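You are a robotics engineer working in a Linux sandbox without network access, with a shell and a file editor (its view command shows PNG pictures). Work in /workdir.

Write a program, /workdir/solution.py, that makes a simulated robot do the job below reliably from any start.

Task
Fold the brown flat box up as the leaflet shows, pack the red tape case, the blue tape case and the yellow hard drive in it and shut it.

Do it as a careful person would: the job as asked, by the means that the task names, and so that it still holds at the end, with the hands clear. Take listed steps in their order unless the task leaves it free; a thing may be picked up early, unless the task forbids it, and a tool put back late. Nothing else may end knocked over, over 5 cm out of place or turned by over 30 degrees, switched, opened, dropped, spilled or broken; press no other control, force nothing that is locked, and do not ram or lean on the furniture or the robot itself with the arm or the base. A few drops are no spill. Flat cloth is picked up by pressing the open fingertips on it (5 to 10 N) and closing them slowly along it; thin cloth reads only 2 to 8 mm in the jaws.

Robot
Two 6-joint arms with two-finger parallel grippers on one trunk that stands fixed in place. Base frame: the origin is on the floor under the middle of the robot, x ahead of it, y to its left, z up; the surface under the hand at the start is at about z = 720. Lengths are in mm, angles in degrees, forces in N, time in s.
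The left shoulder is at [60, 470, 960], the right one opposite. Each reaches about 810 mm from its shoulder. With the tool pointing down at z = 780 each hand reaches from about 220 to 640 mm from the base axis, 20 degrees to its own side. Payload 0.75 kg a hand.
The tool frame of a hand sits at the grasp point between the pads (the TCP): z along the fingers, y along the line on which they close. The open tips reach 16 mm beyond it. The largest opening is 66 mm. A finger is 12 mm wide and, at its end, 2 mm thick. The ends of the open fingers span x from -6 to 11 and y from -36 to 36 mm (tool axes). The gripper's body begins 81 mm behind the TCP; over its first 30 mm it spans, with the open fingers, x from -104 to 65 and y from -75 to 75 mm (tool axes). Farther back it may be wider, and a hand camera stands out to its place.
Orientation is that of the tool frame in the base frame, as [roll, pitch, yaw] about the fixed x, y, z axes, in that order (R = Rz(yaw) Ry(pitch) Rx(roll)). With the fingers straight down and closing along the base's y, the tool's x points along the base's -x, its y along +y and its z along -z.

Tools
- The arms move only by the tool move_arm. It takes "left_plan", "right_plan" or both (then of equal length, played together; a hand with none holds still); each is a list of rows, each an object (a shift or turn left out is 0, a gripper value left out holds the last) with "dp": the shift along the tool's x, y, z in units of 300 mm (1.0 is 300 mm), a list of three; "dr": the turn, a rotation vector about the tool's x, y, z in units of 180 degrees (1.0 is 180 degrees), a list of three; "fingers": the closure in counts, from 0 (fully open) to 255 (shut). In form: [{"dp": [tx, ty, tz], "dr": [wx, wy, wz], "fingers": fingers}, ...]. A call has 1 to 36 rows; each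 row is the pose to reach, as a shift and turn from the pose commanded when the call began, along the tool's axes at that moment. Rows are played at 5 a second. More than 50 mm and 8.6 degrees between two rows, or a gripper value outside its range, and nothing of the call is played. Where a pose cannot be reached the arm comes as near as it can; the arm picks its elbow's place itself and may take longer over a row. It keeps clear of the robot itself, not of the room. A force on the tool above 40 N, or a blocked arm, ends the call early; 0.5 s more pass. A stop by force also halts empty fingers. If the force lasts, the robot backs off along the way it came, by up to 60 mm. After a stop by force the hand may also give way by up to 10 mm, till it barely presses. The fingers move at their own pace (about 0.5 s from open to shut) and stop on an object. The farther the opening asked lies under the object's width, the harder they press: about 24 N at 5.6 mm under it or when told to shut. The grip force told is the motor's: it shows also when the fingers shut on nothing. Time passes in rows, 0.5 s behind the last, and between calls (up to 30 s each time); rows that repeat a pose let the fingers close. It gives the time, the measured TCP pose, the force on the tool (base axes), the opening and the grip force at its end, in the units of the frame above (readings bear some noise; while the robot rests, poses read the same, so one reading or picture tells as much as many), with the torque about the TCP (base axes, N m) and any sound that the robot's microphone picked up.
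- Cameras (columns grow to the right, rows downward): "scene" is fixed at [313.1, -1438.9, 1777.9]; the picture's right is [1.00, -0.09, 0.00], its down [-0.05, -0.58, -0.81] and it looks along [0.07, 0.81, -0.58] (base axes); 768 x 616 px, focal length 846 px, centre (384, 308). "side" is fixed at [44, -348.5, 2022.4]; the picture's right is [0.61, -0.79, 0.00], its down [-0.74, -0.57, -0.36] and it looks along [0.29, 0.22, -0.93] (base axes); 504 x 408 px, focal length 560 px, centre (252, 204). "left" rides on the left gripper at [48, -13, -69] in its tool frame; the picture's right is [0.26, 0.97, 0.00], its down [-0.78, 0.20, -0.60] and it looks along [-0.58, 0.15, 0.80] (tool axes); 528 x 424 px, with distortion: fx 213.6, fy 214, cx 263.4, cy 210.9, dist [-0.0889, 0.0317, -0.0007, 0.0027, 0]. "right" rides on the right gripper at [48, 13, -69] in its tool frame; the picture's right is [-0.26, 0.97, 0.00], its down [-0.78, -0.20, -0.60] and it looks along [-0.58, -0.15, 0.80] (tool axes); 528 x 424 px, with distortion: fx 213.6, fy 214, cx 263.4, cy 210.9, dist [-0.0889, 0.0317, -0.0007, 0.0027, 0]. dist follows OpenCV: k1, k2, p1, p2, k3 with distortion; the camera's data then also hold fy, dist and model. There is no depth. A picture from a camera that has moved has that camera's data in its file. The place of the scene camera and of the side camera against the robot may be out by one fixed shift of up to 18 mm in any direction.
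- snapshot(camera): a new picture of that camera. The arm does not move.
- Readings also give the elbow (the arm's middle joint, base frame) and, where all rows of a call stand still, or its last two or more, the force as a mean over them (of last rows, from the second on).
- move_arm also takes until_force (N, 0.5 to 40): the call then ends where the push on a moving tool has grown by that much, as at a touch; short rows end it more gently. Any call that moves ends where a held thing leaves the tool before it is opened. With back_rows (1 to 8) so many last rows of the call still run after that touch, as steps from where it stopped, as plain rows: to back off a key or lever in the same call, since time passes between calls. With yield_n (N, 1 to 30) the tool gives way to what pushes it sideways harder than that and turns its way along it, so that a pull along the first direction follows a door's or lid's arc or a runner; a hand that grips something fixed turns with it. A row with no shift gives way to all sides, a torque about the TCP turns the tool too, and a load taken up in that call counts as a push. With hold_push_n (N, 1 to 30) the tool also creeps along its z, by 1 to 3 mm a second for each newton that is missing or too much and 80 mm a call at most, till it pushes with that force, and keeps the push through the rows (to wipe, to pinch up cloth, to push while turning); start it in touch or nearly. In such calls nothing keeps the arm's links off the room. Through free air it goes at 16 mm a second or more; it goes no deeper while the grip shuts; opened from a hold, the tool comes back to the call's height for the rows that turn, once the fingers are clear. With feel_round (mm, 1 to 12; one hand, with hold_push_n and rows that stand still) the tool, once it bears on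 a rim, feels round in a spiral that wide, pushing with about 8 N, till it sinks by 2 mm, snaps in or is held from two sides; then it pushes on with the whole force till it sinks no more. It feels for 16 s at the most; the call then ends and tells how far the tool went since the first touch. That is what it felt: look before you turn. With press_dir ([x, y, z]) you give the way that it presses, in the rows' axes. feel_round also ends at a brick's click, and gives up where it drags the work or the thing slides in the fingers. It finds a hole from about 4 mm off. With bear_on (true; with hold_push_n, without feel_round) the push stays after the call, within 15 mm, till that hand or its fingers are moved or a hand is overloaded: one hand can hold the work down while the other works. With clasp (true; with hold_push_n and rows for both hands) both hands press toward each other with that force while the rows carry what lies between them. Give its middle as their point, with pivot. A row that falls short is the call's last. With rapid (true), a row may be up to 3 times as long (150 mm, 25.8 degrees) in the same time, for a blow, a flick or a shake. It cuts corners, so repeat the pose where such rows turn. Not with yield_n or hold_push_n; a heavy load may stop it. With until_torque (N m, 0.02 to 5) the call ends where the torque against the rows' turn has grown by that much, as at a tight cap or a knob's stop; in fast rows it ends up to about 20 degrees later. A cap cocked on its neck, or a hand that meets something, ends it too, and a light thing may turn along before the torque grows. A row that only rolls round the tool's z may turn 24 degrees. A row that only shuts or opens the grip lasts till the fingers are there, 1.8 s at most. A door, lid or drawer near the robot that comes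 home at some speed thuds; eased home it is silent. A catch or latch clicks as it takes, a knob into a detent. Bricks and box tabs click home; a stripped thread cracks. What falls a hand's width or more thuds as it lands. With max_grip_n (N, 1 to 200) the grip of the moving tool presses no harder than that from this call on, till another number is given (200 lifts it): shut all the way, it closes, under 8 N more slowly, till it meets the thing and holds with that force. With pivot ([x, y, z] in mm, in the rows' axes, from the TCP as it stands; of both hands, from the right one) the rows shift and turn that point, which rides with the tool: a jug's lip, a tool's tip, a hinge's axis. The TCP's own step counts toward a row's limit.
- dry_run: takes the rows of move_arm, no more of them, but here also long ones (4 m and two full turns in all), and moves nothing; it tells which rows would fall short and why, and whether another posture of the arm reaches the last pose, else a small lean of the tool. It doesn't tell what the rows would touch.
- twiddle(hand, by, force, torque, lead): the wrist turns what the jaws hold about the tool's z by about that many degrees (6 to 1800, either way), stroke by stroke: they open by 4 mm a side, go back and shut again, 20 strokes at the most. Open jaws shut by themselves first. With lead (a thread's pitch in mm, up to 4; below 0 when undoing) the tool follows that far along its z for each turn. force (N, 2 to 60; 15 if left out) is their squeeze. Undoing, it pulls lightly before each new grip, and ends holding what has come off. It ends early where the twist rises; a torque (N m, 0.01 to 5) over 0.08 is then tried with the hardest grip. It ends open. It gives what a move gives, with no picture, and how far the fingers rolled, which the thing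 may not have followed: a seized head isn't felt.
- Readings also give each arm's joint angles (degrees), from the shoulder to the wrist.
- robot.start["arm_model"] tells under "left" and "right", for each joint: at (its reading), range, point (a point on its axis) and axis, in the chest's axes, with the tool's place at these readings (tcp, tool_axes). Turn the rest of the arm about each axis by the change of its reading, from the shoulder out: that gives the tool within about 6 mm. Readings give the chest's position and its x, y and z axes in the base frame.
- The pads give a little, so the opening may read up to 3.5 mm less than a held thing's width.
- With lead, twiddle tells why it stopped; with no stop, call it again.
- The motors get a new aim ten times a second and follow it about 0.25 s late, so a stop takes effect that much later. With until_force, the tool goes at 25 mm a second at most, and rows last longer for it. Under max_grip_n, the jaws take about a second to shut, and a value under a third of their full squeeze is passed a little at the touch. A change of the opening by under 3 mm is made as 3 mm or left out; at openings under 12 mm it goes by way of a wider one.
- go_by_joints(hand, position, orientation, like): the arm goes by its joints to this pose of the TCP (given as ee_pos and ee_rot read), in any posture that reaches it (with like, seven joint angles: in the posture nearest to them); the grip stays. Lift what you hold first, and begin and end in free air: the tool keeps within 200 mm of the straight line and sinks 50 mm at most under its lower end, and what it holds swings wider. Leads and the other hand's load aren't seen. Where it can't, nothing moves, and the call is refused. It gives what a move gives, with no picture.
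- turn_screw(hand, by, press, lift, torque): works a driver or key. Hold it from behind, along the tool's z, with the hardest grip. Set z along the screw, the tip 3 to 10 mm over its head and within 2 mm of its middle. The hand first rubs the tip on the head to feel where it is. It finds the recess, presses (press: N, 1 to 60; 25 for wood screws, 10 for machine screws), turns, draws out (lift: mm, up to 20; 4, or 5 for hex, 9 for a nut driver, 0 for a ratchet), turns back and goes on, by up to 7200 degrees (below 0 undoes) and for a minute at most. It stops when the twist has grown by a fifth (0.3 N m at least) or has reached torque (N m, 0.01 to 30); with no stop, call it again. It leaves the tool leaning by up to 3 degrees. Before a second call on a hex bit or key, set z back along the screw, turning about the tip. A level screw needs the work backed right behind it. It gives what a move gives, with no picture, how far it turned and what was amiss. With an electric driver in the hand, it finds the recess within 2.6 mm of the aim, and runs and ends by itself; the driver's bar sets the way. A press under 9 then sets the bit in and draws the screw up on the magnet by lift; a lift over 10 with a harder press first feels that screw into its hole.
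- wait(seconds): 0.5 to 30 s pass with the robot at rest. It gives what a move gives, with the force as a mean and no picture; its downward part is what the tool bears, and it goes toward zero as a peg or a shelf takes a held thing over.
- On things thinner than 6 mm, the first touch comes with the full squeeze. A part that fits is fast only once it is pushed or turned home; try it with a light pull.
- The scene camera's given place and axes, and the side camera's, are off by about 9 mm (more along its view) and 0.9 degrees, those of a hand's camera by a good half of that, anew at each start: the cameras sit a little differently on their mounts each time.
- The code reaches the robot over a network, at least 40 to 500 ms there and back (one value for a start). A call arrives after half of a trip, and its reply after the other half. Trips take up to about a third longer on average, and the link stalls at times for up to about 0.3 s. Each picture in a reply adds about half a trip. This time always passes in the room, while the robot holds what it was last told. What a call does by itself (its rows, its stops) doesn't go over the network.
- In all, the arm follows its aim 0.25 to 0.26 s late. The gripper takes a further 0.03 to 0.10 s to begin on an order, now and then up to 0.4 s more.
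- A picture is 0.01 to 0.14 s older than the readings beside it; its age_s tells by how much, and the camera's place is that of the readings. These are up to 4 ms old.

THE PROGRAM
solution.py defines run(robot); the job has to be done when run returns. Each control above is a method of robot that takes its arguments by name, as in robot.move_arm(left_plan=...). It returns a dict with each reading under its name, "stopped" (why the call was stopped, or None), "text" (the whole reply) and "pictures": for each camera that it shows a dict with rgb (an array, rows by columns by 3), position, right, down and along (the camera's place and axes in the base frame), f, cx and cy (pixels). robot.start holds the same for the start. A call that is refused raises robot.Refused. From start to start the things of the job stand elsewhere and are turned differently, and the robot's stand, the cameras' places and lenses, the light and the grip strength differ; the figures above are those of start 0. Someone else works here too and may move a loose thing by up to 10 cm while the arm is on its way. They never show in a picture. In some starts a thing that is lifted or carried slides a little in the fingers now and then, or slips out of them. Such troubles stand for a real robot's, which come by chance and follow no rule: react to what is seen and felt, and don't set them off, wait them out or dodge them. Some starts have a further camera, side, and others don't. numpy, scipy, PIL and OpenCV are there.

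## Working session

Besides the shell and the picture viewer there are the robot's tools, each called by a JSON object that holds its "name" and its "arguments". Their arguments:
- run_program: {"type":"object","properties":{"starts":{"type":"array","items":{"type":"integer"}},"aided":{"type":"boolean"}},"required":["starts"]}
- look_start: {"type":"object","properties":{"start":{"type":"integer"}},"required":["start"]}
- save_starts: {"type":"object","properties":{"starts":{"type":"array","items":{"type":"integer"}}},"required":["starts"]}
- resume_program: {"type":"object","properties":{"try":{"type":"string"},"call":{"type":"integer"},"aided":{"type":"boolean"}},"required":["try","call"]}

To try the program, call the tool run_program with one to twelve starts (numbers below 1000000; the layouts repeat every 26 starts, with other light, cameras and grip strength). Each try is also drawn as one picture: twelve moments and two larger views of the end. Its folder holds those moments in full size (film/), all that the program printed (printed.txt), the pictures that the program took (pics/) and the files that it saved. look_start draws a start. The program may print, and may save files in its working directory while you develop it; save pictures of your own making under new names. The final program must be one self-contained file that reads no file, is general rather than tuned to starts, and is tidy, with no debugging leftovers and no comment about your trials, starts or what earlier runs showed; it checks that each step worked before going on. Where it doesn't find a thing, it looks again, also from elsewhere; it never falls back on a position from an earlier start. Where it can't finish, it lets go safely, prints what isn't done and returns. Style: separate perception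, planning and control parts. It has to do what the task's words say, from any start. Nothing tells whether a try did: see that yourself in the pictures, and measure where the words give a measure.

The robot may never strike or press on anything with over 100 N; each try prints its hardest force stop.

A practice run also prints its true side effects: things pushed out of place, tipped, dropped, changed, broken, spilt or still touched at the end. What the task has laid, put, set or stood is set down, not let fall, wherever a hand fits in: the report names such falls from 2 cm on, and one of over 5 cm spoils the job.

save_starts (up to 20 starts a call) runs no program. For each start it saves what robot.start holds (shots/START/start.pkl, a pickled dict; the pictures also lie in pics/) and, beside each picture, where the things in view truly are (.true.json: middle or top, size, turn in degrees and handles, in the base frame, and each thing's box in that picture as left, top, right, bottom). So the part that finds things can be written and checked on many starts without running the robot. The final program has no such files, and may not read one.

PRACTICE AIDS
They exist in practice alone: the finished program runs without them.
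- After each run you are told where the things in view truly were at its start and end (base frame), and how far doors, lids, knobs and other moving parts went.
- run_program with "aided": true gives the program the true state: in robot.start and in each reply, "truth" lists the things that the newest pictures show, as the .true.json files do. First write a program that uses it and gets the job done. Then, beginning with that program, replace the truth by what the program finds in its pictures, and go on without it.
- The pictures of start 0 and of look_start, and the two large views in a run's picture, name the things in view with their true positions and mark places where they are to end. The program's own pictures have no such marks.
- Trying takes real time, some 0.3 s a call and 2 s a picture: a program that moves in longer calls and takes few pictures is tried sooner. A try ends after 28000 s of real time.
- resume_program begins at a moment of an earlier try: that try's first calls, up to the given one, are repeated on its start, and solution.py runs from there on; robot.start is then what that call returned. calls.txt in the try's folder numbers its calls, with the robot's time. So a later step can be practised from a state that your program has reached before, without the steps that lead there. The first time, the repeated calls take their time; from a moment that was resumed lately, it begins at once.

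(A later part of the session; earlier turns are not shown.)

View /workdir/viz/a.png

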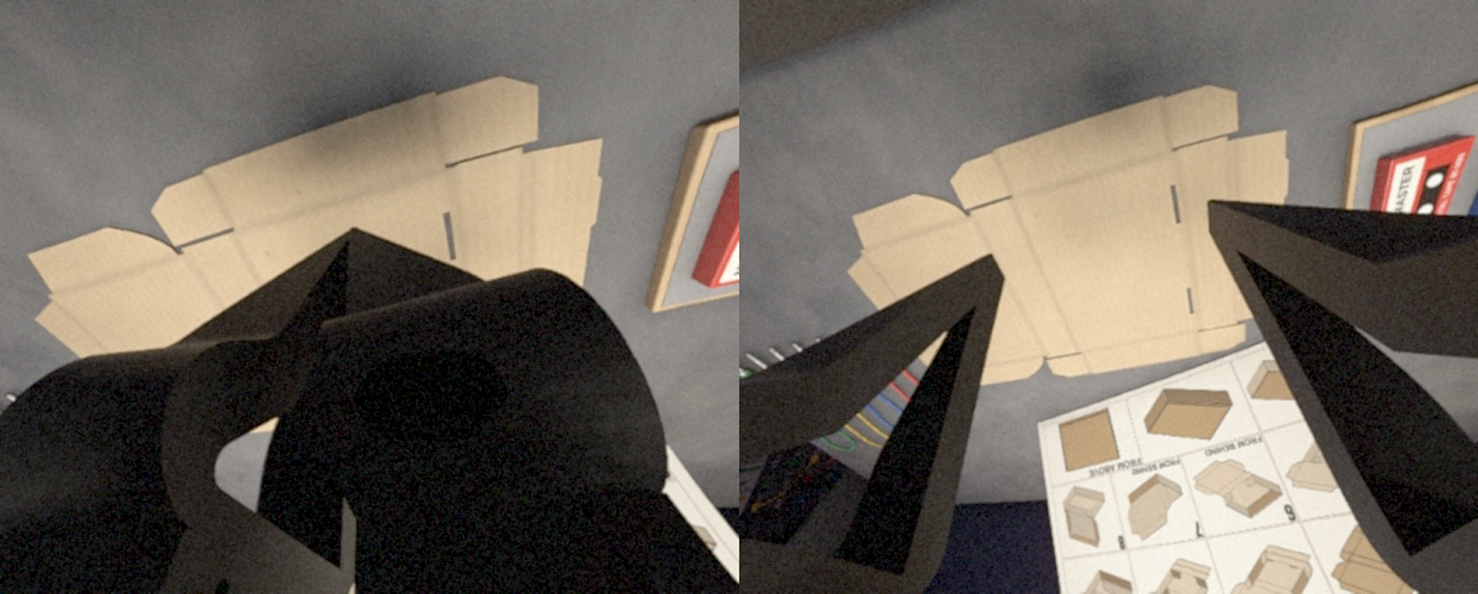

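View /workdir/runs/003_start20/film.png

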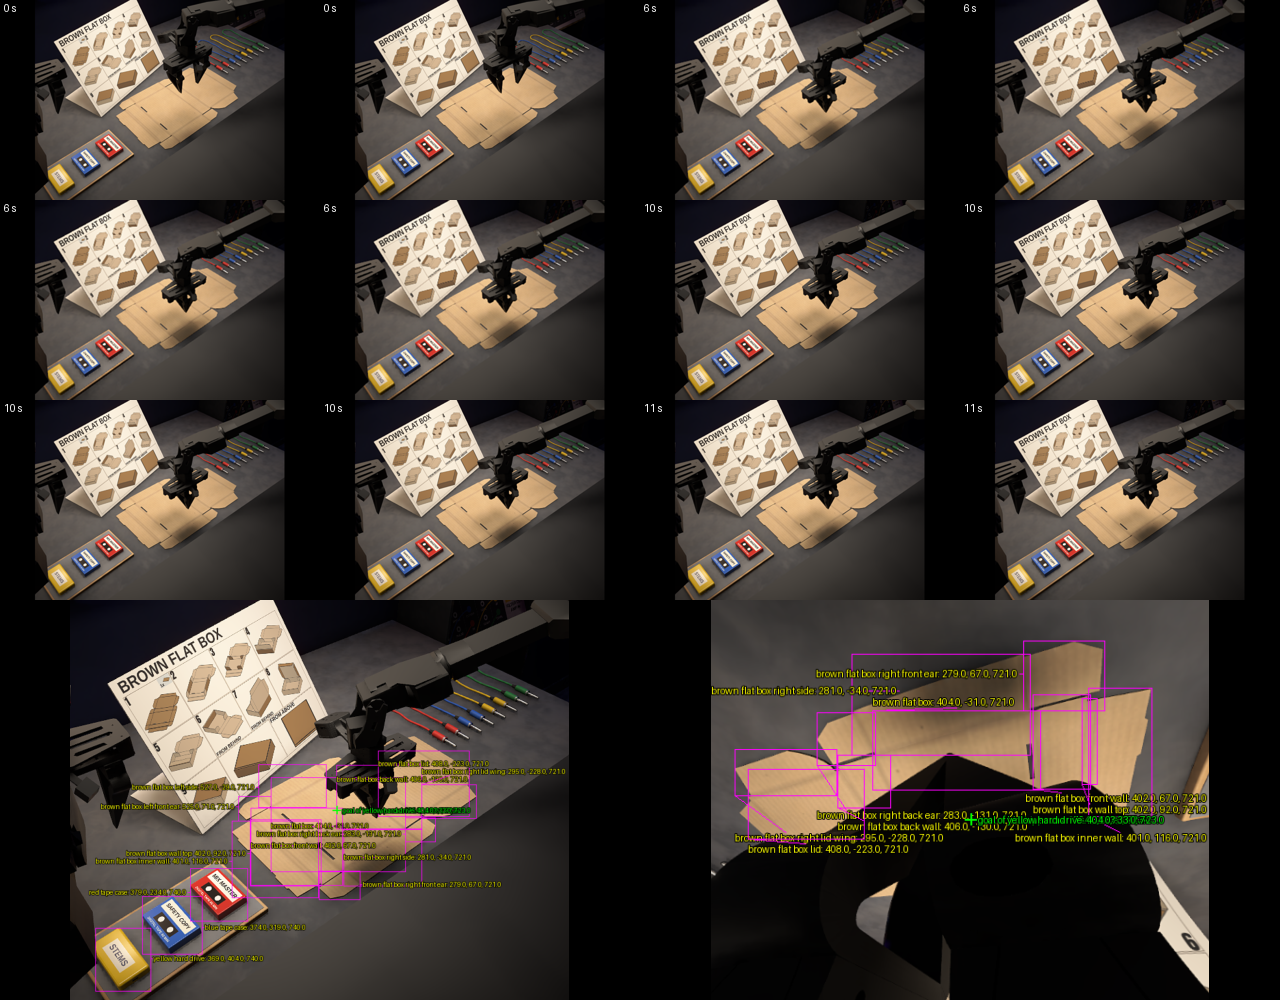

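```bash
mkdir -p /workdir/dev; cd /workdir; grep -n "dry\|short\|reach" runs/003_start20/printed.txt | cut -c1-900 | head; cat > dev/kin.py <<'EOF'
import numpy as np
from scipy.spatial.transform import Rotation as Rot
SIGN={'right':1.0,'left':-1.0}
SHOULDER={'right':np.array([60.,-470.,960.]),'left':np.array([60.,470.,960.])}
UPPER=np.hypot(300.,60.); UPPER_BEND=np.arctan2(60.,300.); FORE=300.; HAND=199.8
LIMITS=np.array([[-175,175],[-104,70],[2,178],[-175,175],[-105,126],[-175,175]],float)
def rx(a):
    c,s=np.cos(np.radians(a)),np.sin(np.radians(a)); return np.array([[1,0,0],[0,c,-s],[0,s,c]])
def ry(a):
    c,s=np.cos(np.radians(a)),np.sin(np.radians(a)); return np.array([[c,0,s],[0,1,0],[-s,0,c]])
def rz(a):
    c,s=np.cos(np.radians(a)),np.sin(np.radians(a)); return np.array([[c,-s,0],[s,c,0],[0,0,1]])
def pose(p=(0,0,0),R=None):
    T=np.eye(4); T[:3,3]=p
    if R is not None: T[:3,:3]=R
    return T
def inv(T):
    return pose(-T[:3,:3].T@T[:3,3],T[:3,:3].T)
def apply(T,P):
    return np.asarray(P,float)@T[:3,:3].T+T[:3,3]
def rotvec(R): return np.degrees(Rot.from_matrix(R).as_rotvec())
def from_rotvec(v): return Rot.from_rotvec(np.radians(v)).as_matrix()
def rpy(R): return Rot.from_matrix(R).as_euler('xyz',degrees=True)
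def from_rpy(a): return Rot.from_euler('xyz',a,degrees=True).as_matrix()
def chain(side,q):
    s=SIGN[side]
    A=rz(s*q[0]); R=A@ry(q[1])
    elbow=SHOULDER[side]+R@np.array([60.,0,300.])
    R=R@ry(q[2]); wrist=elbow+R[:,2]*FORE
    R=R@rz(s*q[3])@ry(q[4])@rz(s*q[5])
    return elbow,wrist,pose(wrist+R[:,2]*HAND,R)
def fk(side,q): return chain(side,q)[2]
def wrap(a): return (a+180.)%360.-180.
def ik_all(side,T):
    s=SIGN[side]
    w=T[:3,3]-T[:3,2]*HAND-SHOULDER[side]
    az=np.degrees(np.arctan2(w[1],w[0])); r=np.hypot(w[0],w[1]); d=np.hypot(r,w[2])
    c=(d*d-UPPER**2-FORE**2)/(2*UPPER*FORE)
    if abs(c)>1: return []
    b=np.arccos(c)
    q2=np.degrees(np.arctan2(r,w[2])-np.arctan2(FORE*np.sin(b),UPPER+FORE*c)-UPPER_BEND)
    q3=np.degrees(b+UPPER_BEND)
    M=(rz(az)@ry(q2+q3)).T@T[:3,:3]
    q5=np.degrees(np.arccos(np.clip(M[2,2],-1,1)))
    q4=np.degrees(np.arctan2(M[1,2],M[0,2])); q6=np.degrees(np.arctan2(M[2,1],-M[2,0]))
    return [np.array([s*az,q2,q3,s*q4,q5,s*q6]),np.array([s*az,q2,q3,s*wrap(q4+180),-q5,s*wrap(q6+180)])]
def ik(side,T,near=None):
    sols=ik_all(side,T)
    if not sols: return None
    if near is None: return sols[0]
    sols=[near+wrap(q-near) for q in sols]
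    return min(sols,key=lambda q:np.abs(q-near).sum())
def joints(r,side):
    q=r[side+'_joint angles']; return np.array([q[0],q[1],q[3],q[4],q[5],q[6]],float)
def read_pose(r,side): return pose(r[side+'_ee_pos'],from_rpy(r[side+'_ee_rot']))
EOF
cd dev; python3 -c "
from kin import *
import pickle
np.set_printoptions(precision=2,suppress=True)
for s in range(0,26,5):
    d=pickle.load(open(f'../shots/{s}/start.pkl','rb'))
    for side in ('left','right'):
        q=joints(d,side);T=read_pose(d,side);E=inv(T)@fk(side,q)
        print(side,E[:3,3],rotvec(E[:3,:3]),ik(side,T)-q, rpy(T[:3,:3]))
"
cat > ../solution.py <<'EOF'
import sys,pickle; sys.path.insert(0,'/workdir/dev')
from kin import *
def rows(T0,Ts,f=None):
    out=[]
    for T in Ts:
        D=inv(T0)@T
        r={'dp':list(D[:3,3]/300),'dr':list(rotvec(D[:3,:3])/180)}
        if f is not None: r['fingers']=f
        out.append(r)
    return out
def interp(A,B,n):
    v=rotvec(A[:3,:3].T@B[:3,:3])
    return [pose(A[:3,3]+(B[:3,3]-A[:3,3])*k/n,A[:3,:3]@from_rotvec(v*k/n)) for k in range(1,n+1)]
def run(robot):
    rng=np.random.default_rng(0)
    log=[];pics=[]
    D=np.diag([-1.,1,-1])
    robot.go_by_joints(hand='left',position=[330,400,1000],orientation=[180,0,180])
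    for side in ('right','left'):
        s=SIGN[side]
        cmd=pose([380,-s*120,930],D)
        r=robot.go_by_joints(hand=side,position=list(cmd[:3,3]),orientation=[180,0,180])
        print(r['text'])
        log.append((side,cmd,{k:v for k,v in r.items() if k not in('truth','pictures')}))
        for i in range(24):
            while True:
                p=np.array([rng.uniform(340,430),-s*rng.uniform(-40,200) if side=='right' else rng.uniform(-40,150),rng.uniform(830,930)])
                R=from_rotvec([s*rng.uniform(-10,45),rng.uniform(-20,20),0])@rz(rng.uniform(-80,80))@D
                T=pose(p,R);q=ik(side,T)
                if q is not None and (q>LIMITS[:,0]+10).all() and (q<LIMITS[:,1]-10).all() and q[2]>25 and q[4]>20 and abs(q[3])<80: break
            steps=[T]+[None]*3
            for j in range(4):
                if j>0:
                    q=ik(side,cmd)+rng.normal(0,[.7,.7,.7,1.5,1.5,1.5])*(1,1,2,.5)[j]; T=fk(side,q)
                n=int(max(np.linalg.norm(T[:3,3]-cmd[:3,3])/25,np.linalg.norm(rotvec(cmd[:3,:3].T@T[:3,:3]))/6))+1
                r=robot.move_arm(**{side+'_plan':rows(cmd,interp(cmd,T,n)+[T])})
                cmd=T
                if r['stopped']: print(r['stopped'])
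                log.append((side,cmd,{k:v for k,v in r.items() if k not in('truth','pictures')}))
                if j==0:
                    p=robot.snapshot(camera=side)['pictures'][side]
                    pics.append((side,len(log)-1,p))
        if side=='right': robot.go_by_joints(hand='right',position=[330,-400,1000],orientation=[180,0,180])
    pickle.dump((log,pics),open('log.pkl','wb'))
    print(' '*3000)
EOF
```

```text
48:0.41165852546691895 {'stopped': None, 'text': 'right hand would fall short: row 1 (row 1: joint 2 at its end (1 is at the shoulder); short by 449.0 mm and 0.0 degrees; no clear posture reaches the last pose from here)', 'right hand would fall short': 'row 1 (row 1: joint 2 at its end (1 is at the shoulder); short by 449.0 mm and 0.0 degrees; no clear posture reaches the last pose from here)', 'truth': [{'name': 'brown flat box', 'centre': [404.0, -31.0, 721.0], 'size': [203.0, 153.0, 3.0], 'yaw': -179.0, 'tilt': 0, 'foot_top_z': [720.0, 723.0]}, {'name': 'red tape case', 'centre': [379.0, 234.0, 740.0], 'size': [79.0, 54.0, 16.0], 'yaw': -177.0, 'tilt': 0, 'foot_top_z': [732.0, 748.0]}, {'name': 'brown flat box inside', 'top': [404.0, -33.0, 723.0], 'size': [176.0, 116.0], 'yaw': -179.0}, {'name': 'blue tape case', 'centre': [374.0, 319.0, 740.0], 'size': [79.0, 54.0, 16.0], 'yaw': -1
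left [-0.52  0.1  -0.15] [ 0.01 -0.01  0.1 ] [ 0.05 -0.05  0.11  0.   -0.05  0.15] [179.5  -0.5 179.9]
right [-0.45  0.41  0.01] [ 0.04  0.04 -0.1 ] [ 0.02 -0.16  0.22 -0.01 -0.11  0.11] [-179.5   -0.4  180. ]
left [ 0.13 -0.57  0.33] [0.   0.07 0.1 ] [-0.04 -0.1   0.08 -0.05 -0.02  0.06] [179.3  -0.5 179.9]
right [0.18 0.42 0.54] [ 0.06  0.07 -0.1 ] [-0.05 -0.12  0.09 -0.   -0.06  0.05] [-179.5   -0.5 -179.9]
left [-0.43 -0.34 -0.09] [ 0.11  0.05 -0.  ] [ 0.06 -0.08  0.13 -0.12 -0.02  0.08] [179.5  -0.4 179.9]
right [-0.36  0.49  0.35] [ 0.06  0.05 -0.09] [ 0.02 -0.19  0.22 -0.01 -0.11  0.11] [-179.4   -0.2  179.9]
left [ 0.02 -0.18 -0.07] [ 0.05  0.08 -0.  ] [ 0.02 -0.04  0.07 -0.09 -0.06  0.03] [179.4  -0.5 179.9]
right [-0.05  0.54  0.7 ] [-0.01  0.11 -0.07] [-0.02 -0.15  0.09 -0.07 -0.01  0.07] [-179.6   -0.6 -180. ]
left [-0.01  0.41 -0.35] [-0.01  0.06  0.02] [ 0.08 -0.01  0.07 -0.01 -0.12  0.1 ] [179.8  -0.3 179.9]
right [-0.27 -0.01  0.74] [0.1  0.04 0.  ] [ 0.03 -0.14  0.09  0.   -0.06  0.02] [-179.2   -0.4 -179.9]
left [-0.45 -0.12  0.05] [-0.04  0.08 -0.  ] [ 0.05 -0.14  0.21 -0.04 -0.15  0.05] [179.4  -0.4 179.9]
right [-0.3   0.05  0.47] [ 0.04  0.13 -0.09] [ 0.03 -0.15  0.11 -0.03 -0.09  0.12] [-179.7   -0.6  179.9]
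```

{"name": "run_program", "arguments": {"starts": [20]}}

```text
start 20: the program ran to its end; ended at 303 s after 244 calls; force stops 0; side effects: none; picture: runs/004_start20/film.png
truly, at the start (base frame, mm): brown flat box middle [404.0, -31.0, 721.0], turned -179.0 degrees; red tape case middle [379.0, 234.0, 740.0], turned -177.0 degrees; brown flat box inside top [404.0, -33.0, 723.0], turned -179.0 degrees; blue tape case middle [374.0, 319.0, 740.0], turned -177.0 degrees; yellow hard drive middle [369.0, 404.0, 740.0], turned -177.0 degrees; brown flat box right side middle [281.0, -34.0, 721.0], turned to 0.0 degrees (shut 90.0, open 0.0); brown flat box right front ear middle [279.0, 67.0, 721.0], turned to -0.0 degrees (shut 90.0, open 0.0); brown flat box right back ear middle [283.0, -131.0, 721.0], turned to 0.0 degrees (shut 90.0, open 0.0); brown flat box front wall middle [402.0, 67.0, 721.0], turned to -0.0 degrees (shut 90.0, open 0.0); brown flat box wall top middle [402.0, 92.0, 721.0], turned to -0.0 degrees (shut 90.0, open 0.0); brown flat box back wall middle [406.0, -130.0, 721.0], turned to -0.0 degrees (shut 90.0, open 0.0); brown flat box inner wall middle [401.0, 116.0, 721.0], turned to 0.0 degrees (shut 90.0, open 0.0); small work board middle [374.0, 319.0, 726.0], turned -177.0 degrees; brown flat box right lid wing middle [295.0, -228.0, 721.0], turned to 0.0 degrees (shut 90.0, open 0.0); brown flat box left side middle [527.0, -29.0, 721.0], turned to 0.0 degrees (shut 90.0, open 0.0); brown flat box lid middle [408.0, -223.0, 721.0], turned to 0.0 degrees (shut 90.0, open 0.0)
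truly, at the end (base frame, mm): brown flat box middle [404.0, -31.0, 721.0], turned -179.0 degrees; red tape case middle [379.0, 234.0, 740.0], turned -177.0 degrees; brown flat box inside top [404.0, -33.0, 723.0], turned -179.0 degrees; blue tape case middle [374.0, 319.0, 740.0], turned -177.0 degrees; yellow hard drive middle [369.0, 404.0, 740.0], turned -177.0 degrees; brown flat box inner wall middle [401.0, 116.0, 721.0], turned to 0.0 degrees (shut 90.0, open 0.0); brown flat box wall top middle [402.0, 92.0, 721.0], turned to -0.0 degrees (shut 90.0, open 0.0); brown flat box front wall middle [402.0, 67.0, 721.0], turned to -0.0 degrees (shut 90.0, open 0.0); brown flat box right front ear middle [279.0, 67.0, 721.0], turned to -0.0 degrees (shut 90.0, open 0.0); brown flat box left front ear middle [525.0, 71.0, 721.0], turned to -0.0 degrees (shut 90.0, open 0.0); small work board middle [374.0, 319.0, 726.0], turned -177.0 degrees; brown flat box right side middle [281.0, -34.0, 721.0], turned to 0.0 degrees (shut 90.0, open 0.0); brown flat box left side middle [527.0, -29.0, 721.0], turned to 0.0 degrees (shut 90.0, open 0.0); brown flat box back wall middle [406.0, -130.0, 721.0], turned to -0.0 degrees (shut 90.0, open 0.0); red synthesiser plug middle [441.0, -406.0, 727.0], turned -90.0 degrees; red synthesiser plug middle [441.0, -364.0, 727.0], turned -90.0 degrees
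truly, parts that move: brown flat box right side turns from 90 (shut) to 0 (open) degrees: 0 at the start, 0 to 0 on the way, 0 at the end; brown flat box right front ear turns from 90 (shut) to 0 (open) degrees: -0 at the start, -0 to -0 on the way, -0 at the end; brown flat box right back ear turns from 90 (shut) to 0 (open) degrees: 0 at the start, 0 to 0 on the way, 0 at the end; brown flat box front wall turns from 90 (shut) to 0 (open) degrees: -0 at the start, -0 to -0 on the way, -0 at the end; brown flat box wall top turns from 90 (shut) to 0 (open) degrees: -0 at the start, -0 to -0 on the way, -0 at the end; brown flat box back wall turns from 90 (shut) to 0 (open) degrees: -0 at the start, -0 to -0 on the way, -0 at the end; brown flat box inner wall turns from 90 (shut) to 0 (open) degrees: 0 at the start, 0 to 0 on the way, 0 at the end; brown flat box right lid wing turns from 90 (shut) to 0 (open) degrees: 0 at the start, 0 to 0 on the way, 0 at the end
```

```bash
cd /workdir/dev; grep -v "^chest\|^left_\|^ *$" ../runs/004_start20/printed.txt | cut -c1-300| head -30; python3 -c "
from kin import *
import pickle
np.set_printoptions(precision=2,suppress=True,linewidth=200)
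log,pics=pickle.load(open('../runs/004_start20/log.pkl','rb'))
for side in ('right','left'):
    L=[l for l in log if l[0]==side]
    qm=np.array([ik(side,read_pose(l[2],side),joints(l[2],side)) for l in L]); qc=np.array([ik(side,l[1],q) for l,q in zip(L,qm)])
    e=qm-qc; dq=np.diff(qm,axis=0,prepend=qm[:1]);dc=np.diff(qc,axis=0,prepend=qc[:1])
    if side=='right':
      for i in range(0,26): print(i,'dc',dc[i].round(1),'dq',dq[i].round(1),'e',e[i].round(1),'F',L[i][2].get(side+'_mean force'))
    for j in range(6):
        m=dq[:,j]>0.5;n=dq[:,j]<-0.5
        print(side,j,'pos %.2f +-%.2f  neg %.2f +- %.2f'%(e[m,j].mean(),e[m,j].std(),e[n,j].mean(),e[n,j].std()))
"
```

```text
t: 2.0
right_ee_pos: [378.0, -119.2, 910.1]
right_ee_rot: [-178.0, -1.6, -180.0]
right_contact_force: [5.4, 5.5, 0.0]
right_torque: [-0.04, 0.06, -0.02]
right_finger_gap: 66.0
right_grasp_force: 0.1
right_joint angles: [47.9, 28.3, 0.0, 78.3, -0.1, 75.9, 47.8]
right_elbow: [190.9, -326.1, 1196.0]
t: 155.3
right_ee_pos: [331.8, -399.4, 993.3]
right_ee_rot: [-179.5, -1.3, -180.0]
right_contact_force: [3.9, 0.6, 0.6]
right_torque: [-0.01, -0.07, 0.02]
right_finger_gap: 66.0
right_grasp_force: 0.1
right_joint angles: [14.7, -12.2, 0.0, 116.3, -0.2, 77.4, 14.6]
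right_elbow: [55.0, -471.1, 1266.1]
0 dc [0. 0. 0. 0. 0. 0.] dq [0. 0. 0. 0. 0. 0.] e [ 0.3  2.7 -0.5 -0.2  0.3  0.3] F None
1 dc [-19.   -0.2  21.5  52.8 -18.1  29.4] dq [-19.2  -0.4  21.7  52.8 -18.2  28.8] e [ 0.1  2.5 -0.3 -0.2  0.2 -0.3] F None
2 dc [-1.6 -0.2 -0.9 -1.1 -0.8 -0.5] dq [-1.8 -0.2  0.1 -0.7 -0.8 -0.7] e [ 0.   2.4  0.7  0.2  0.2 -0.5] F None
3 dc [ 0.6  1.5 -0.2  4.1 -2.   1.1] dq [ 0.3 -0.  -0.   3.7 -2.5  1. ] e [-0.2  0.9  0.9 -0.3 -0.3 -0.5] F None
4 dc [ 0.3  0.  -0.3 -0.7 -0.3  0.2] dq [ 0.3  0.  -0.  -0.3 -0.   0. ] e [-0.2  0.9  1.1  0.2  0.  -0.7] F None
5 dc [ 14.8   6.7 -10.3 -21.4 -11.8 -26.9] dq [ 14.8   6.2 -10.7 -21.6 -11.3 -26.1] e [-0.2  0.4  0.6 -0.1  0.5  0.1] F None
6 dc [-0.5 -0.1  0.5  2.2 -1.9  2.3] dq [-0.2  0.1 -0.1  2.  -2.   1.9] e [-0.   0.7 -0.  -0.3  0.4 -0.2] F None
7 dc [ 1.9  1.1  0.4 -0.9  4.4  5.9] dq [ 1.5  1.   0.1 -0.5  3.6  5.6] e [-0.4  0.5 -0.3  0.2 -0.3 -0.5] F None
8 dc [ 0.6  0.5  0.1 -0.9 -0.   0.5] dq [ 0.8  0.4  0.1 -1.3  0.3  0.8] e [-0.2  0.5 -0.3 -0.2  0.  -0.2] F None
9 dc [  8.2  -5.7   2.   -9.2 -17.8  46.1] dq [  8.1  -3.3   2.1  -8.9 -17.   46. ] e [-0.3  2.9 -0.2  0.1  0.8 -0.2] F None
10 dc [-0.3 -0.8  1.2 -0.7  0.5 -0.4] dq [-0.  -0.9  0.8 -0.3  0.  -0.5] e [ 0.   2.8 -0.6  0.5  0.4 -0.3] F None
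11 dc [ 2.2  1.8  0.9 -6.6  0.2  2.1] dq [ 1.9  0.   1.5 -7.1  0.1  2.1] e [-0.3  1.  -0.   0.   0.3 -0.3] F None
12 dc [ 0.4 -0.2  0.6 -1.  -0.5  0.7] dq [ 0.5 -0.   1.2 -1.1 -1.1  1. ] e [-0.2  1.2  0.6 -0.1 -0.2 -0. ] F None
13 dc [ -15.3   -4.7    1.4   20.5   12.2 -130.6] dq [ -15.1   -3.5    1.8   20.4   12.1 -130.5] e [ 0.   2.4  1.  -0.1 -0.3  0.1] F None
14 dc [-0.9  0.4  0.4  1.9 -1.1  2.5] dq [-0.7 -0.1 -0.1  2.1 -0.9  2.2] e [ 0.2  1.9  0.5  0.1 -0.1 -0.3] F None
15 dc [-0.4  2.2 -0.6 -2.2  0.7  3.1] dq [-0.1  0.3 -0.  -2.1  0.3  3.2] e [ 0.5 -0.1  1.   0.2 -0.5 -0.2] F None
16 dc [ 0.1 -0.2 -0.5 -1.1  0.4  0.7] dq [-0.1  0.1 -0.3 -1.1  0.4  0.6] e [ 0.4  0.2  1.2  0.2 -0.5 -0.3] F None
17 dc [  2.3  20.4 -40.5 -23.1  47.2  99.3] dq [  2.1  20.5 -40.6 -23.8  47.2  99.5] e [ 0.2  0.3  1.1 -0.5 -0.5 -0.2] F None
18 dc [-1.   0.2 -0.4 -1.5 -1.6  0.4] dq [-0.9  0.7 -1.4 -0.9 -0.5  0.5] e [ 0.3  0.8  0.1  0.1  0.6 -0. ] F None
19 dc [ 0.5  1.9 -0.   3.1  4.2  3.5] dq [0.2 1.4 0.4 2.9 3.5 3.3] e [-0.   0.4  0.4 -0.1 -0.1 -0.1] F None
20 dc [-0.8  0.4  0.1  0.3  0.3  0.3] dq [-0.6  0.3  0.2  0.2 -0.   0.2] e [ 0.2  0.3  0.5 -0.3 -0.5 -0.2] F None
21 dc [ 13.3  -5.1  -6.6 -24.5   1.1  33.4] dq [ 12.9  -3.5  -5.6 -24.    0.9  33.5] e [-0.2  1.8  1.4  0.2 -0.7 -0.1] F None
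22 dc [-0.2  0.1 -0.6 -0.8 -0.  -2.2] dq [ 0.   0.  -1.8 -0.8  1.  -1.9] e [0.  1.8 0.2 0.2 0.3 0.2] F None
23 dc [ 0.4 -0.1 -1.7 -7.2  1.5 -0.9] dq [ 0.2 -0.  -1.1 -7.   1.  -1.1] e [-0.2  2.   0.8  0.4 -0.2 -0.1] F None
24 dc [-0.2 -0.1  0.6 -0.   0.1 -1.1] dq [-0.  -0.1  0.1 -0.   0.3 -1.2] e [ 0.   2.   0.3  0.4  0.  -0.2] F None
25 dc [ -15.7   -2.5   28.3   64.7  -35.2 -130.4] dq [ -15.6   -4.2   29.    64.   -35.4 -130.2] e [ 0.1  0.2  1.  -0.3 -0.2 -0. ] F None
right 0 pos -0.15 +-0.13  neg 0.13 +- 0.11
right 1 pos 0.37 +-0.49  neg 2.27 +- 0.58
right 2 pos 0.11 +-0.42  neg 0.87 +- 0.41
right 3 pos -0.21 +-0.34  neg 0.03 +- 0.26
right 4 pos -0.23 +-0.26  neg 0.15 +- 0.24
right 5 pos -0.23 +-0.23  neg 0.15 +- 0.38
left 0 pos -0.15 +-0.13  neg 0.13 +- 0.10
left 1 pos 0.14 +-0.20  neg 2.14 +- 0.56
left 2 pos 0.32 +-0.37  neg 0.75 +- 0.35
left 3 pos -0.24 +-0.27  neg 0.13 +- 0.22
left 4 pos -0.34 +-0.26  neg 0.19 +- 0.29
left 5 pos -0.25 +-0.24  neg 0.23 +- 0.25
```

```bash
cd /workdir/dev; cat > cam.py <<'EOF'
from kin import *
import cv2
def cam_pose(p):
    R=np.array([p['right'],p['down'],p['along']],float).T
    u,_,vt=np.linalg.svd(R); return pose(p['position'],u@vt)
def project(p,T,P):
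    X=(np.asarray(P,float)-T[:3,3])@T[:3,:3]
    z=np.maximum(X[...,2],1e-3); x=X[...,0]/z; y=X[...,1]/z
    if 'dist' in p and p['dist'] is not None:
        k1,k2,p1,p2,k3=p['dist']; r2=x*x+y*y; r2c=np.minimum(r2,4.0)
        g=1+r2c*(k1+r2c*(k2+r2c*k3))
        x,y=x*g+2*p1*x*y+p2*(r2+2*x*x),y*g+p1*(r2+2*y*y)+2*p2*x*y
    return np.stack([p['f']*x+p['cx'],p.get('fy',p['f'])*y+p['cy']],-1),X[...,2]
def ortho(p,T,B,xr,yr,res,z):
    xs=np.arange(xr[0],xr[1],res); ys=np.arange(yr[0],yr[1],res)
    X,Y=np.meshgrid(xs,ys,indexing='ij')
    P=apply(B,np.stack([X,Y,np.full_like(X,z)],-1))
    uv,d=project(p,T,P)
    return cv2.remap(p['rgb'],uv[...,0].astype('f4'),uv[...,1].astype('f4'),cv2.INTER_CUBIC)
EOF
python3 -c "
from cam import *
import pickle,json
d=pickle.load(open('../shots/22/start.pkl','rb'));p=d['pictures']['scene']
B=pose([468,-128,720],rz(-173))
im=ortho(p,cam_pose(p),B,(-170,170),(-200,330),1/2.6,3)
for y in range(-200,330,50): cv2.putText(im,str(y),(int((y+200)*2.6),12),0,.4,(0,255,0)); cv2.line(im,(int((y+200)*2.6),0),(int((y+200)*2.6),20),(0,255,0))
for x in range(-150,170,50): cv2.putText(im,str(x),(0,int((x+170)*2.6)),0,.4,(0,255,0)); cv2.line(im,(0,int((x+170)*2.6)),(20,int((x+170)*2.6)),(0,255,0))
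cv2.imwrite('../viz/a.png',im[:,:,::-1])
"
```

```text
(no output)
```

View /workdir/viz/a.png

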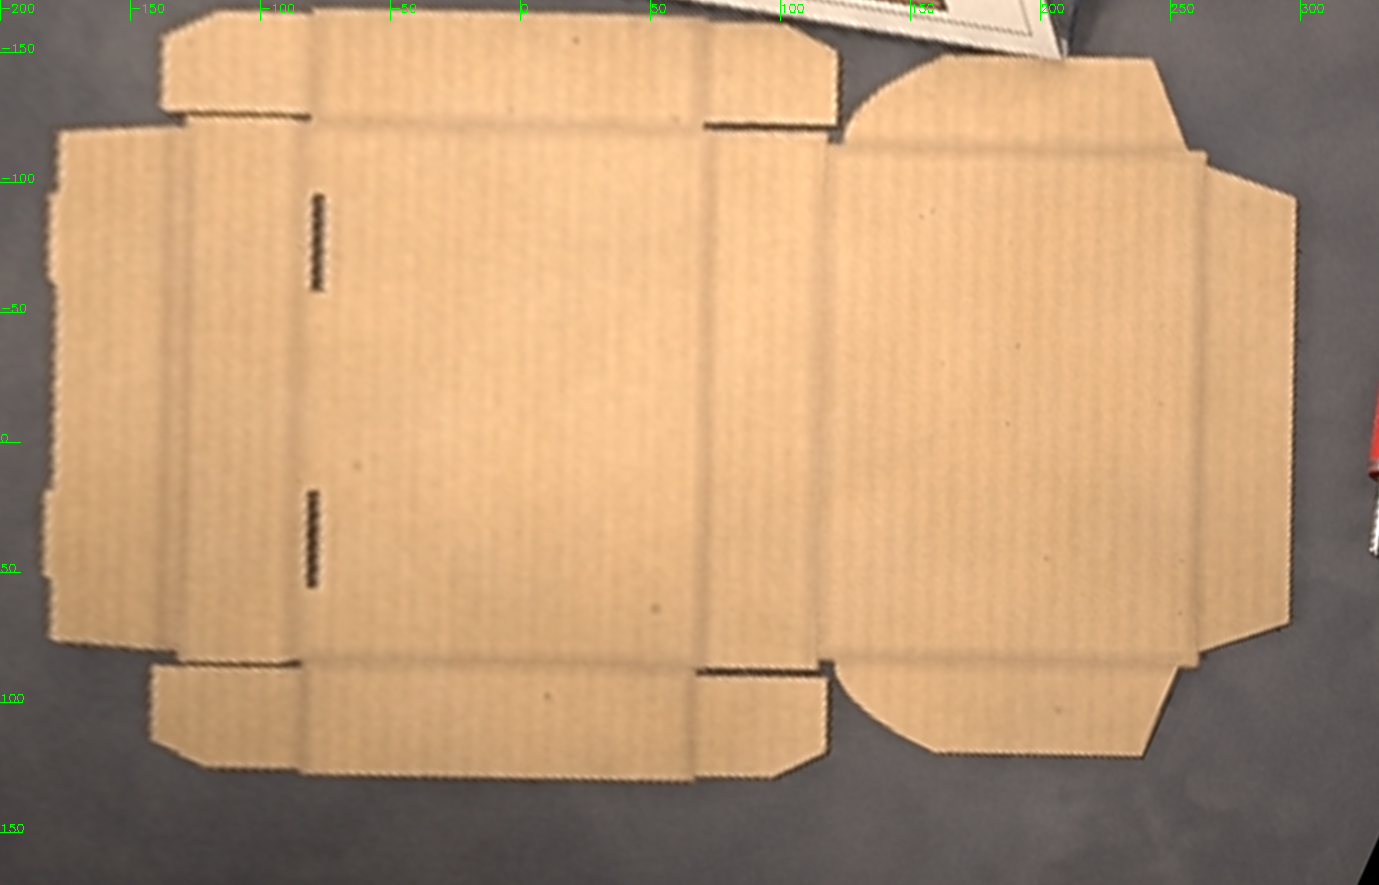

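```bash
cd /workdir/dev; cat > fit0.py <<'EOF'
from cam import *
import pickle
from scipy.optimize import least_squares
from scipy.ndimage import map_coordinates
np.set_printoptions(precision=2,suppress=True,linewidth=200)
HALF=np.array([(0,-168.5),(39.5,-168.5),(40,-171.3),(73,-171.3),(73.5,-168.5),(97,-168.5),(99.5,-119.4),(102.8,-119.4),(102.8,-73.2),(105,-73.2),(105,-129.5),(133,-129.5),(143.5,-110),(143.5,-73.2),(145,-73.2),(145,73.2),(143.5,73.2),(143.5,104),(133,124),(105,124),(105,73.2),(102.8,73.2),(102.8,119.6),(97,119.6),(97,127),(110,134),(123,149),(133,166),(133,246),(97,259),(97,266.5),(92,266.5),(81,302),(0,302)],float)
SKIP={1,3,6,7,8,9,13,15,19,20,21,22,23,29,30}
def samples(H,step=6):
    P=[];N=[];I=[]
    for s in (1,-1):
        for i in range(len(H)-1):
            if i in SKIP: continue
            a,b=H[i],H[i+1];L=np.linalg.norm(b-a);n=max(int(L/step),2)
            d=(b-a)/L
            for t in (np.arange(n)+.5)/n:
                q=a+(b-a)*t;P.append([s*q[0],q[1],2.8]);N.append([s*d[1],-d[0],0]);I.append((i,t))
    return np.array(P),np.array(N),np.array(I)
def measure(p,T,P,N,rng):
    rgb=cv2.GaussianBlur(p['rgb'].astype('f4'),(0,0),.8)
    lum=rgb[...,0]*.6+rgb[...,1]*.4
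    uv,z=project(p,T,P); u2,_=project(p,T,P+np.cross([0,0,1],N)); u3,_=project(p,T,P+N)
    t=u2-uv;t/=np.linalg.norm(t,axis=1)[:,None];n=np.stack([t[:,1],-t[:,0]],1);n*=np.sign(((u3-uv)*n).sum(1))[:,None]
    s=np.arange(-rng,rng+.01,.25)
    Q=uv[:,None]+s[None,:,None]*n[:,None]
    f=lambda im,o:map_coordinates(im,[Q[...,1]+o*n[:,None,1],Q[...,0]+o*n[:,None,0]],order=1,mode='nearest')
    g=f(lum,-.75)-f(lum,.75)
    warm=(rgb[...,0]-rgb[...,2])/(rgb.sum(2)+30)
    ok=(f(warm,-3)>.08)&(f(lum,3.5)>22)&(f(lum,3.5)<.75*f(lum,-3))
    g=g*ok
    k=g.argmax(1);good=(g.max(1)>12)&(z>20)&(uv[:,0]>6)&(uv[:,0]<rgb.shape[1]-6)&(uv[:,1]>6)&(uv[:,1]<rgb.shape[0]-6)
    return uv+s[k][:,None]*n,n,good
def delta(x): return pose(x[:3],from_rotvec(x[3:6]))
def fit(p,T,P,N,ranges=(25,15,8,4,3)):
    for rng in ranges:
        m,n,g=measure(p,T,P,N,rng)
        def res(x): return np.r_[((project(p,T@delta(x),P[g])[0]-m[g])*n[g]).sum(1),x[:3]/30,x[3:]/5]
        r=least_squares(res,np.zeros(6),loss='cauchy',f_scale=rng/5);T=T@delta(r.x)
    return T,np.median(np.abs(r.fun)),g.sum()
if __name__=='__main__':
    log,pics=pickle.load(open('../runs/004_start20/log.pkl','rb'))
    B=pose([404,-31,720],rz(-178.9))
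    H=HALF.copy();Ts=[inv(B)@cam_pose(p) for _,_,p in pics]
    for it in range(5):
        P,N,I=samples(H);acc={}
        ok=[]
        for k,(side,li,p) in enumerate(pics):
            Ts[k],e,c=fit(p,Ts[k],P,N,(25,15,8,4,3) if it==0 else (4,3));ok.append((e,c))
            if e>.6 or c<70: continue
            m,n,g=measure(p,Ts[k],P,N,3);uv,_=project(p,Ts[k],P);sc=((project(p,Ts[k],P+N)[0]-uv)*n).sum(1)
            d=((m-uv)*n).sum(1)/sc
            for j in np.where(g&(sc>.6))[0]: acc.setdefault(int(I[j,0]),[]).append((I[j,1],d[j]))
        A=[];b=[]
        for i,L in acc.items():
            L=np.array(L);dd=H[i+1]-H[i];nn=np.array([dd[1],-dd[0]])/np.linalg.norm(dd)
            for lo,hi in((0,.5),(.5,1.01)):
                m=(L[:,0]>=lo)&(L[:,0]<hi)
                if m.sum()<4: continue
                t=L[m,0].mean();row=np.zeros(H.shape);row[i]=nn*(1-t);row[i+1]=nn*t;A.append(row.ravel());b.append(np.median(L[m,1]))
        A=np.array(A);H=H+np.linalg.solve(A.T@A+.05*np.eye(A.shape[1]),A.T@b).reshape(H.shape)
        print(it,np.median([o[0] for o in ok]),sum(o[0]<.6 and o[1]>70 for o in ok))
    print(H.round(1).tolist())
    pickle.dump((H,Ts,ok),open('fit0.pkl','wb'))
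    for k,(side,li,p) in enumerate(pics):
        Tr=read_pose(log[li][2],side);X=inv(Tr)@cam_pose(p);Tt=B@Ts[k]@inv(X)
        q=joints(log[li][2],side)
        print(side[0],'%.2f %d'%ok[k],'dp',(Tt[:3,3]-Tr[:3,3]).round(1),'dq',(ik(side,Tt,q)-ik(side,Tr,q)).round(1),'q',q.round(0))
EOF
time python3 fit0.py
```

```text
0 0.2164360757819016 43
1 0.0628375749566563 43
2 0.031825702551387544 43
3 0.030801105052751868 43
4 0.029864483495592613 42
[[0.0, -168.3], [39.5, -168.3], [40.0, -171.3], [73.0, -171.3], [73.5, -168.3], [96.5, -168.3], [99.6, -119.4], [102.8, -119.4], [102.8, -73.2], [105.0, -73.2], [105.0, -129.8], [133.2, -129.8], [143.4, -109.9], [143.3, -73.2], [145.1, -73.2], [145.2, 73.2], [143.2, 73.2], [143.6, 105.0], [133.4, 125.2], [105.0, 125.0], [105.0, 73.2], [102.8, 73.2], [102.8, 119.6], [97.0, 119.6], [97.4, 126.2], [111.1, 132.4], [123.1, 147.3], [132.9, 166.4], [133.0, 245.8], [97.2, 259.5], [97.0, 266.5], [92.8, 266.8], [81.2, 301.2], [-0.0, 301.4]]
r 0.24 139 dp [ 6.2 -2.2 -0.4] dq [-1.4  1.5 -1.3  1.7  2.2 -1.8] q [ 29.  28. 100.  53.  58.  77.]
r 0.05 110 dp [ 7.9 -0.8  0.6] dq [-1.4  1.3 -2.1  1.7  2.3 -1.6] q [42. 34. 89. 34. 43. 51.]
r 0.05 133 dp [ 6.9 -4.6 -1.7] dq [-1.7  0.6 -0.7  4.1  1.7 -4.1] q [ 53.  32.  92.  25.  28. 105.]
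r 0.02 91 dp [6.8 3.9 3.5] dq [-0.8  1.1 -2.4  1.2  2.  -0.5] q [ 40.  28.  97.  37.  39. -23.]
r 0.06 109 dp [ 4.5 -4.  -0.9] dq [-1.3  1.4 -2.   1.7  2.  -1.9] q [41. 49. 56. 12. 86. 83.]
r 0.03 124 dp [ 3.6 -8.2 -0.2] dq [-1.6 -0.  -0.   2.   1.  -2.2] q [ 53.  48.  49. -10.  90. 120.]
r 0.02 75 dp [6.8 5.  5. ] dq [-0.5  1.4 -3.1  1.   2.   0.2] q [ 37.  43.  76.  46.  57. -14.]
r 0.05 122 dp [8.4 0.1 1.9] dq [-1.2  1.4 -2.3  1.6  2.3 -1.2] q [47. 39. 76. 46. 45. 48.]
r 0.01 110 dp [8.8 3.  3.6] dq [-1.1  1.3 -2.8  0.9  2.6 -0.3] q [50. 39. 85. 46. 39. 18.]
r 0.02 111 dp [ 5.  -2.6 -0.8] dq [-1.3  1.6 -2.4  1.5  2.1 -1.8] q [45. 40. 59.  5. 96. 63.]
r 0.21 166 dp [3.5 3.3 1.2] dq [-0.9  1.6 -2.6  1.9  2.3 -1.4] q [48. 26. 85.  4. 78. -5.]
r 0.23 174 dp [4.5 2.6 0.7] dq [-0.8  2.9 -5.1  1.7  3.5 -0.9] q [48. 49. 48. 10. 97. 18.]
r 0.03 90 dp [9.3 2.5 4.4] dq [-1.1  0.9 -2.3 -0.2  2.3  0.7] q [ 40.  24. 109.  60.  21. -43.]
r 0.03 97 dp [ 6.6 -1.6 -0.9] dq [-1.4  1.6 -2.6  1.8  2.4 -1.9] q [45. 36. 81.  5. 63. 60.]
r 0.01 85 dp [4.9 2.4 1.1] dq [-0.8  2.  -4.2  1.7  3.  -1.3] q [53. 47. 55. -2. 64. 14.]
r 0.04 95 dp [ 2.7 -5.4 -0.6] dq [-1.5  0.7 -0.8  1.6  1.5 -2.1] q [ 38.  30.  80.   6.  80. 102.]
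r 0.04 104 dp [ 5.7 -4.  -1.2] dq [-1.6  1.3 -1.7  1.8  2.  -2.1] q [37. 25. 92. 10. 61. 76.]
r 0.03 95 dp [8.3 2.2 3.3] dq [-0.9  1.4 -2.6  0.7  2.3 -0. ] q [32. 26. 98. 44. 45.  7.]
r 0.03 140 dp [ 7.5 -4.6 -1.4] dq [-1.8  0.6 -0.7  4.3  1.8 -4.3] q [ 55.  28.  94.  24.  26. 104.]
r 0.18 113 dp [0.6 3.7 1. ] dq [-0.4  0.7 -1.2  1.9  1.  -1.2] q [ 44.  30.  85.  11.  63. -38.]
r 0.03 84 dp [ 6.7  0.1 -0.7] dq [-1.3  1.6 -2.8  1.9  2.5 -1.9] q [48. 24. 95. -7. 57. 40.]
r 0.01 108 dp [ 3.9  2.6 -0. ] dq [-0.8  1.7 -3.   1.7  2.5 -1.3] q [52. 28. 82. -9. 67. 18.]
r 0.23 157 dp [ 5.8 -0.4  0.5] dq [-1.2  1.8 -2.9  1.9  2.6 -1.6] q [49. 45. 63. 16. 81. 58.]
r 0.01 94 dp [ 4.4  2.2 -0.4] dq [-0.6  1.7 -3.3  1.5  2.5 -1.2] q [ 56.  35.  72. -16.  62.  27.]
l 0.02 70 dp [-0.3 -2.2  1.2] dq [ 0.3 -0.1 -0.1 -0.4 -0.4 -1.6] q [ 42.  40.  78.  32.  56. -28.]
l 0.05 60 dp [ 2.9 -1.2  2. ] dq [-0.   0.5 -1.3 -0.4  0.8 -2. ] q [50. 37. 67. -5. 73. 31.]
l 0.02 152 dp [-0.7 -1.7  1. ] dq [ 0.3 -0.3  0.3 -0.2 -0.6 -1.8] q [ 46.  38.  62.  23.  83. -32.]
l 0.03 80 dp [ 2.1  0.7 -0.2] dq [-0.   0.1 -0.2 -0.5 -0.  -2. ] q [43. 32. 79. 11. 75. 29.]
l 0.04 59 dp [2.5 1.5 1.4] dq [-0.1 -0.  -0.2 -0.6  0.2 -2. ] q [ 48.  27.  86. -15.  63.  72.]
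l 0.03 88 dp [-0.5  3.4  1.5] dq [-0.2 -0.6  0.7  0.1 -0.1 -2.3] q [ 59.  27.  87. -18.  58. 145.]
l 0.02 144 dp [-0.3 -1.6  0.8] dq [ 0.3 -0.1 -0.1 -0.2 -0.3 -1.8] q [ 34.  28. 106.  58.  48. -56.]
l 0.01 123 dp [0.5 2.8 2.3] dq [-0.1 -0.7  0.9 -0.4 -0.5 -2. ] q [ 58.  30.  75. -10.  59.  87.]
l 0.05 165 dp [ 1.6  0.2 -0.5] dq [-0.   0.1 -0.1 -0.4 -0.1 -2.1] q [50. 39. 72. 20. 70. 34.]
l 0.02 142 dp [ 1.6 -1.   1.9] dq [ 0.   0.1 -0.5 -0.3  0.1 -1.9] q [51. 41. 59. 13. 70. 15.]
l 0.01 182 dp [ 2.   1.4 -0.5] dq [-0.2  0.  -0.1 -0.4 -0.1 -2.3] q [40. 20. 96. 24. 61. 21.]
l 0.02 121 dp [2.8 0.4 3. ] dq [-0.2  0.  -0.6  0.   0.5 -2.3] q [51. 30. 79. -2. 48. 44.]
l 0.01 77 dp [ 2.5 -0.4  0.7] dq [-0.1  0.3 -0.7 -0.3  0.5 -2. ] q [40. 29. 92. 14. 55.  9.]
l 0.21 131 dp [ 1.1  2.5 -0.3] dq [-0.3 -0.1  0.3  0.1  0.1 -2.7] q [51. 36. 81. 30. 51. 63.]
l 0.02 113 dp [1.6 1.9 1.3] dq [-0.2 -0.2  0.1 -0.1  0.1 -2.3] q [49. 26. 90.  4. 41. 69.]
l 0.05 41 dp [-0.1 -0.1  0.9] dq [ 0.6  0.5 -1.  -1.5  1.3 -1.2] q [49. 37. 76.  2. 77. 96.]
l 0.09 133 dp [ 0.3 -2.8  1. ] dq [ 0.3  0.2 -0.6 -0.4 -0.  -1.8] q [59. 53. 50. -2. 86.  9.]
l 0.01 69 dp [ 1.7 -0.4  2.6] dq [ 0.1  0.2 -1.  -0.5  1.  -1.7] q [50. 42. 69. -4. 64. 61.]
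l 0.02 145 dp [ 1.3  0.3 -0.3] dq [-0.   0.1 -0.3 -0.4  0.  -2. ] q [38. 36. 75. 46. 60.  2.]
l 0.06 121 dp [ 0.1  2.5 -1.5] dq [-0.3  0.1  0.2 -0.2  0.3 -2.6] q [ 38.  19. 117.  69.  30.  21.]
l 0.02 134 dp [-0.8 -2.   2.6] dq [ 0.3 -0.2  0.1 -0.1 -0.4 -1.9] q [ 46.  26.  89.  20.  37. -33.]
l 0.04 157 dp [ 0.4  3.4 -1.1] dq [-0.3 -0.3  0.7 -0.  -0.  -2.7] q [49. 39. 67. 35. 70. 78.]
l 0.07 108 dp [-0.3  2.4 -1.9] dq [-0.2  0.1  0.1 -0.4  0.2 -2.4] q [ 35.  30. 103.  65.  34.  35.]
l 0.02 68 dp [1.1 1.9 0.1] dq [-0.2 -0.  -0.  -0.4  0.2 -2.1] q [ 42.  24. 108.  16.  28.  62.]
real	0m8.157s
user	0m7.470s
sys	0m0.852s
```

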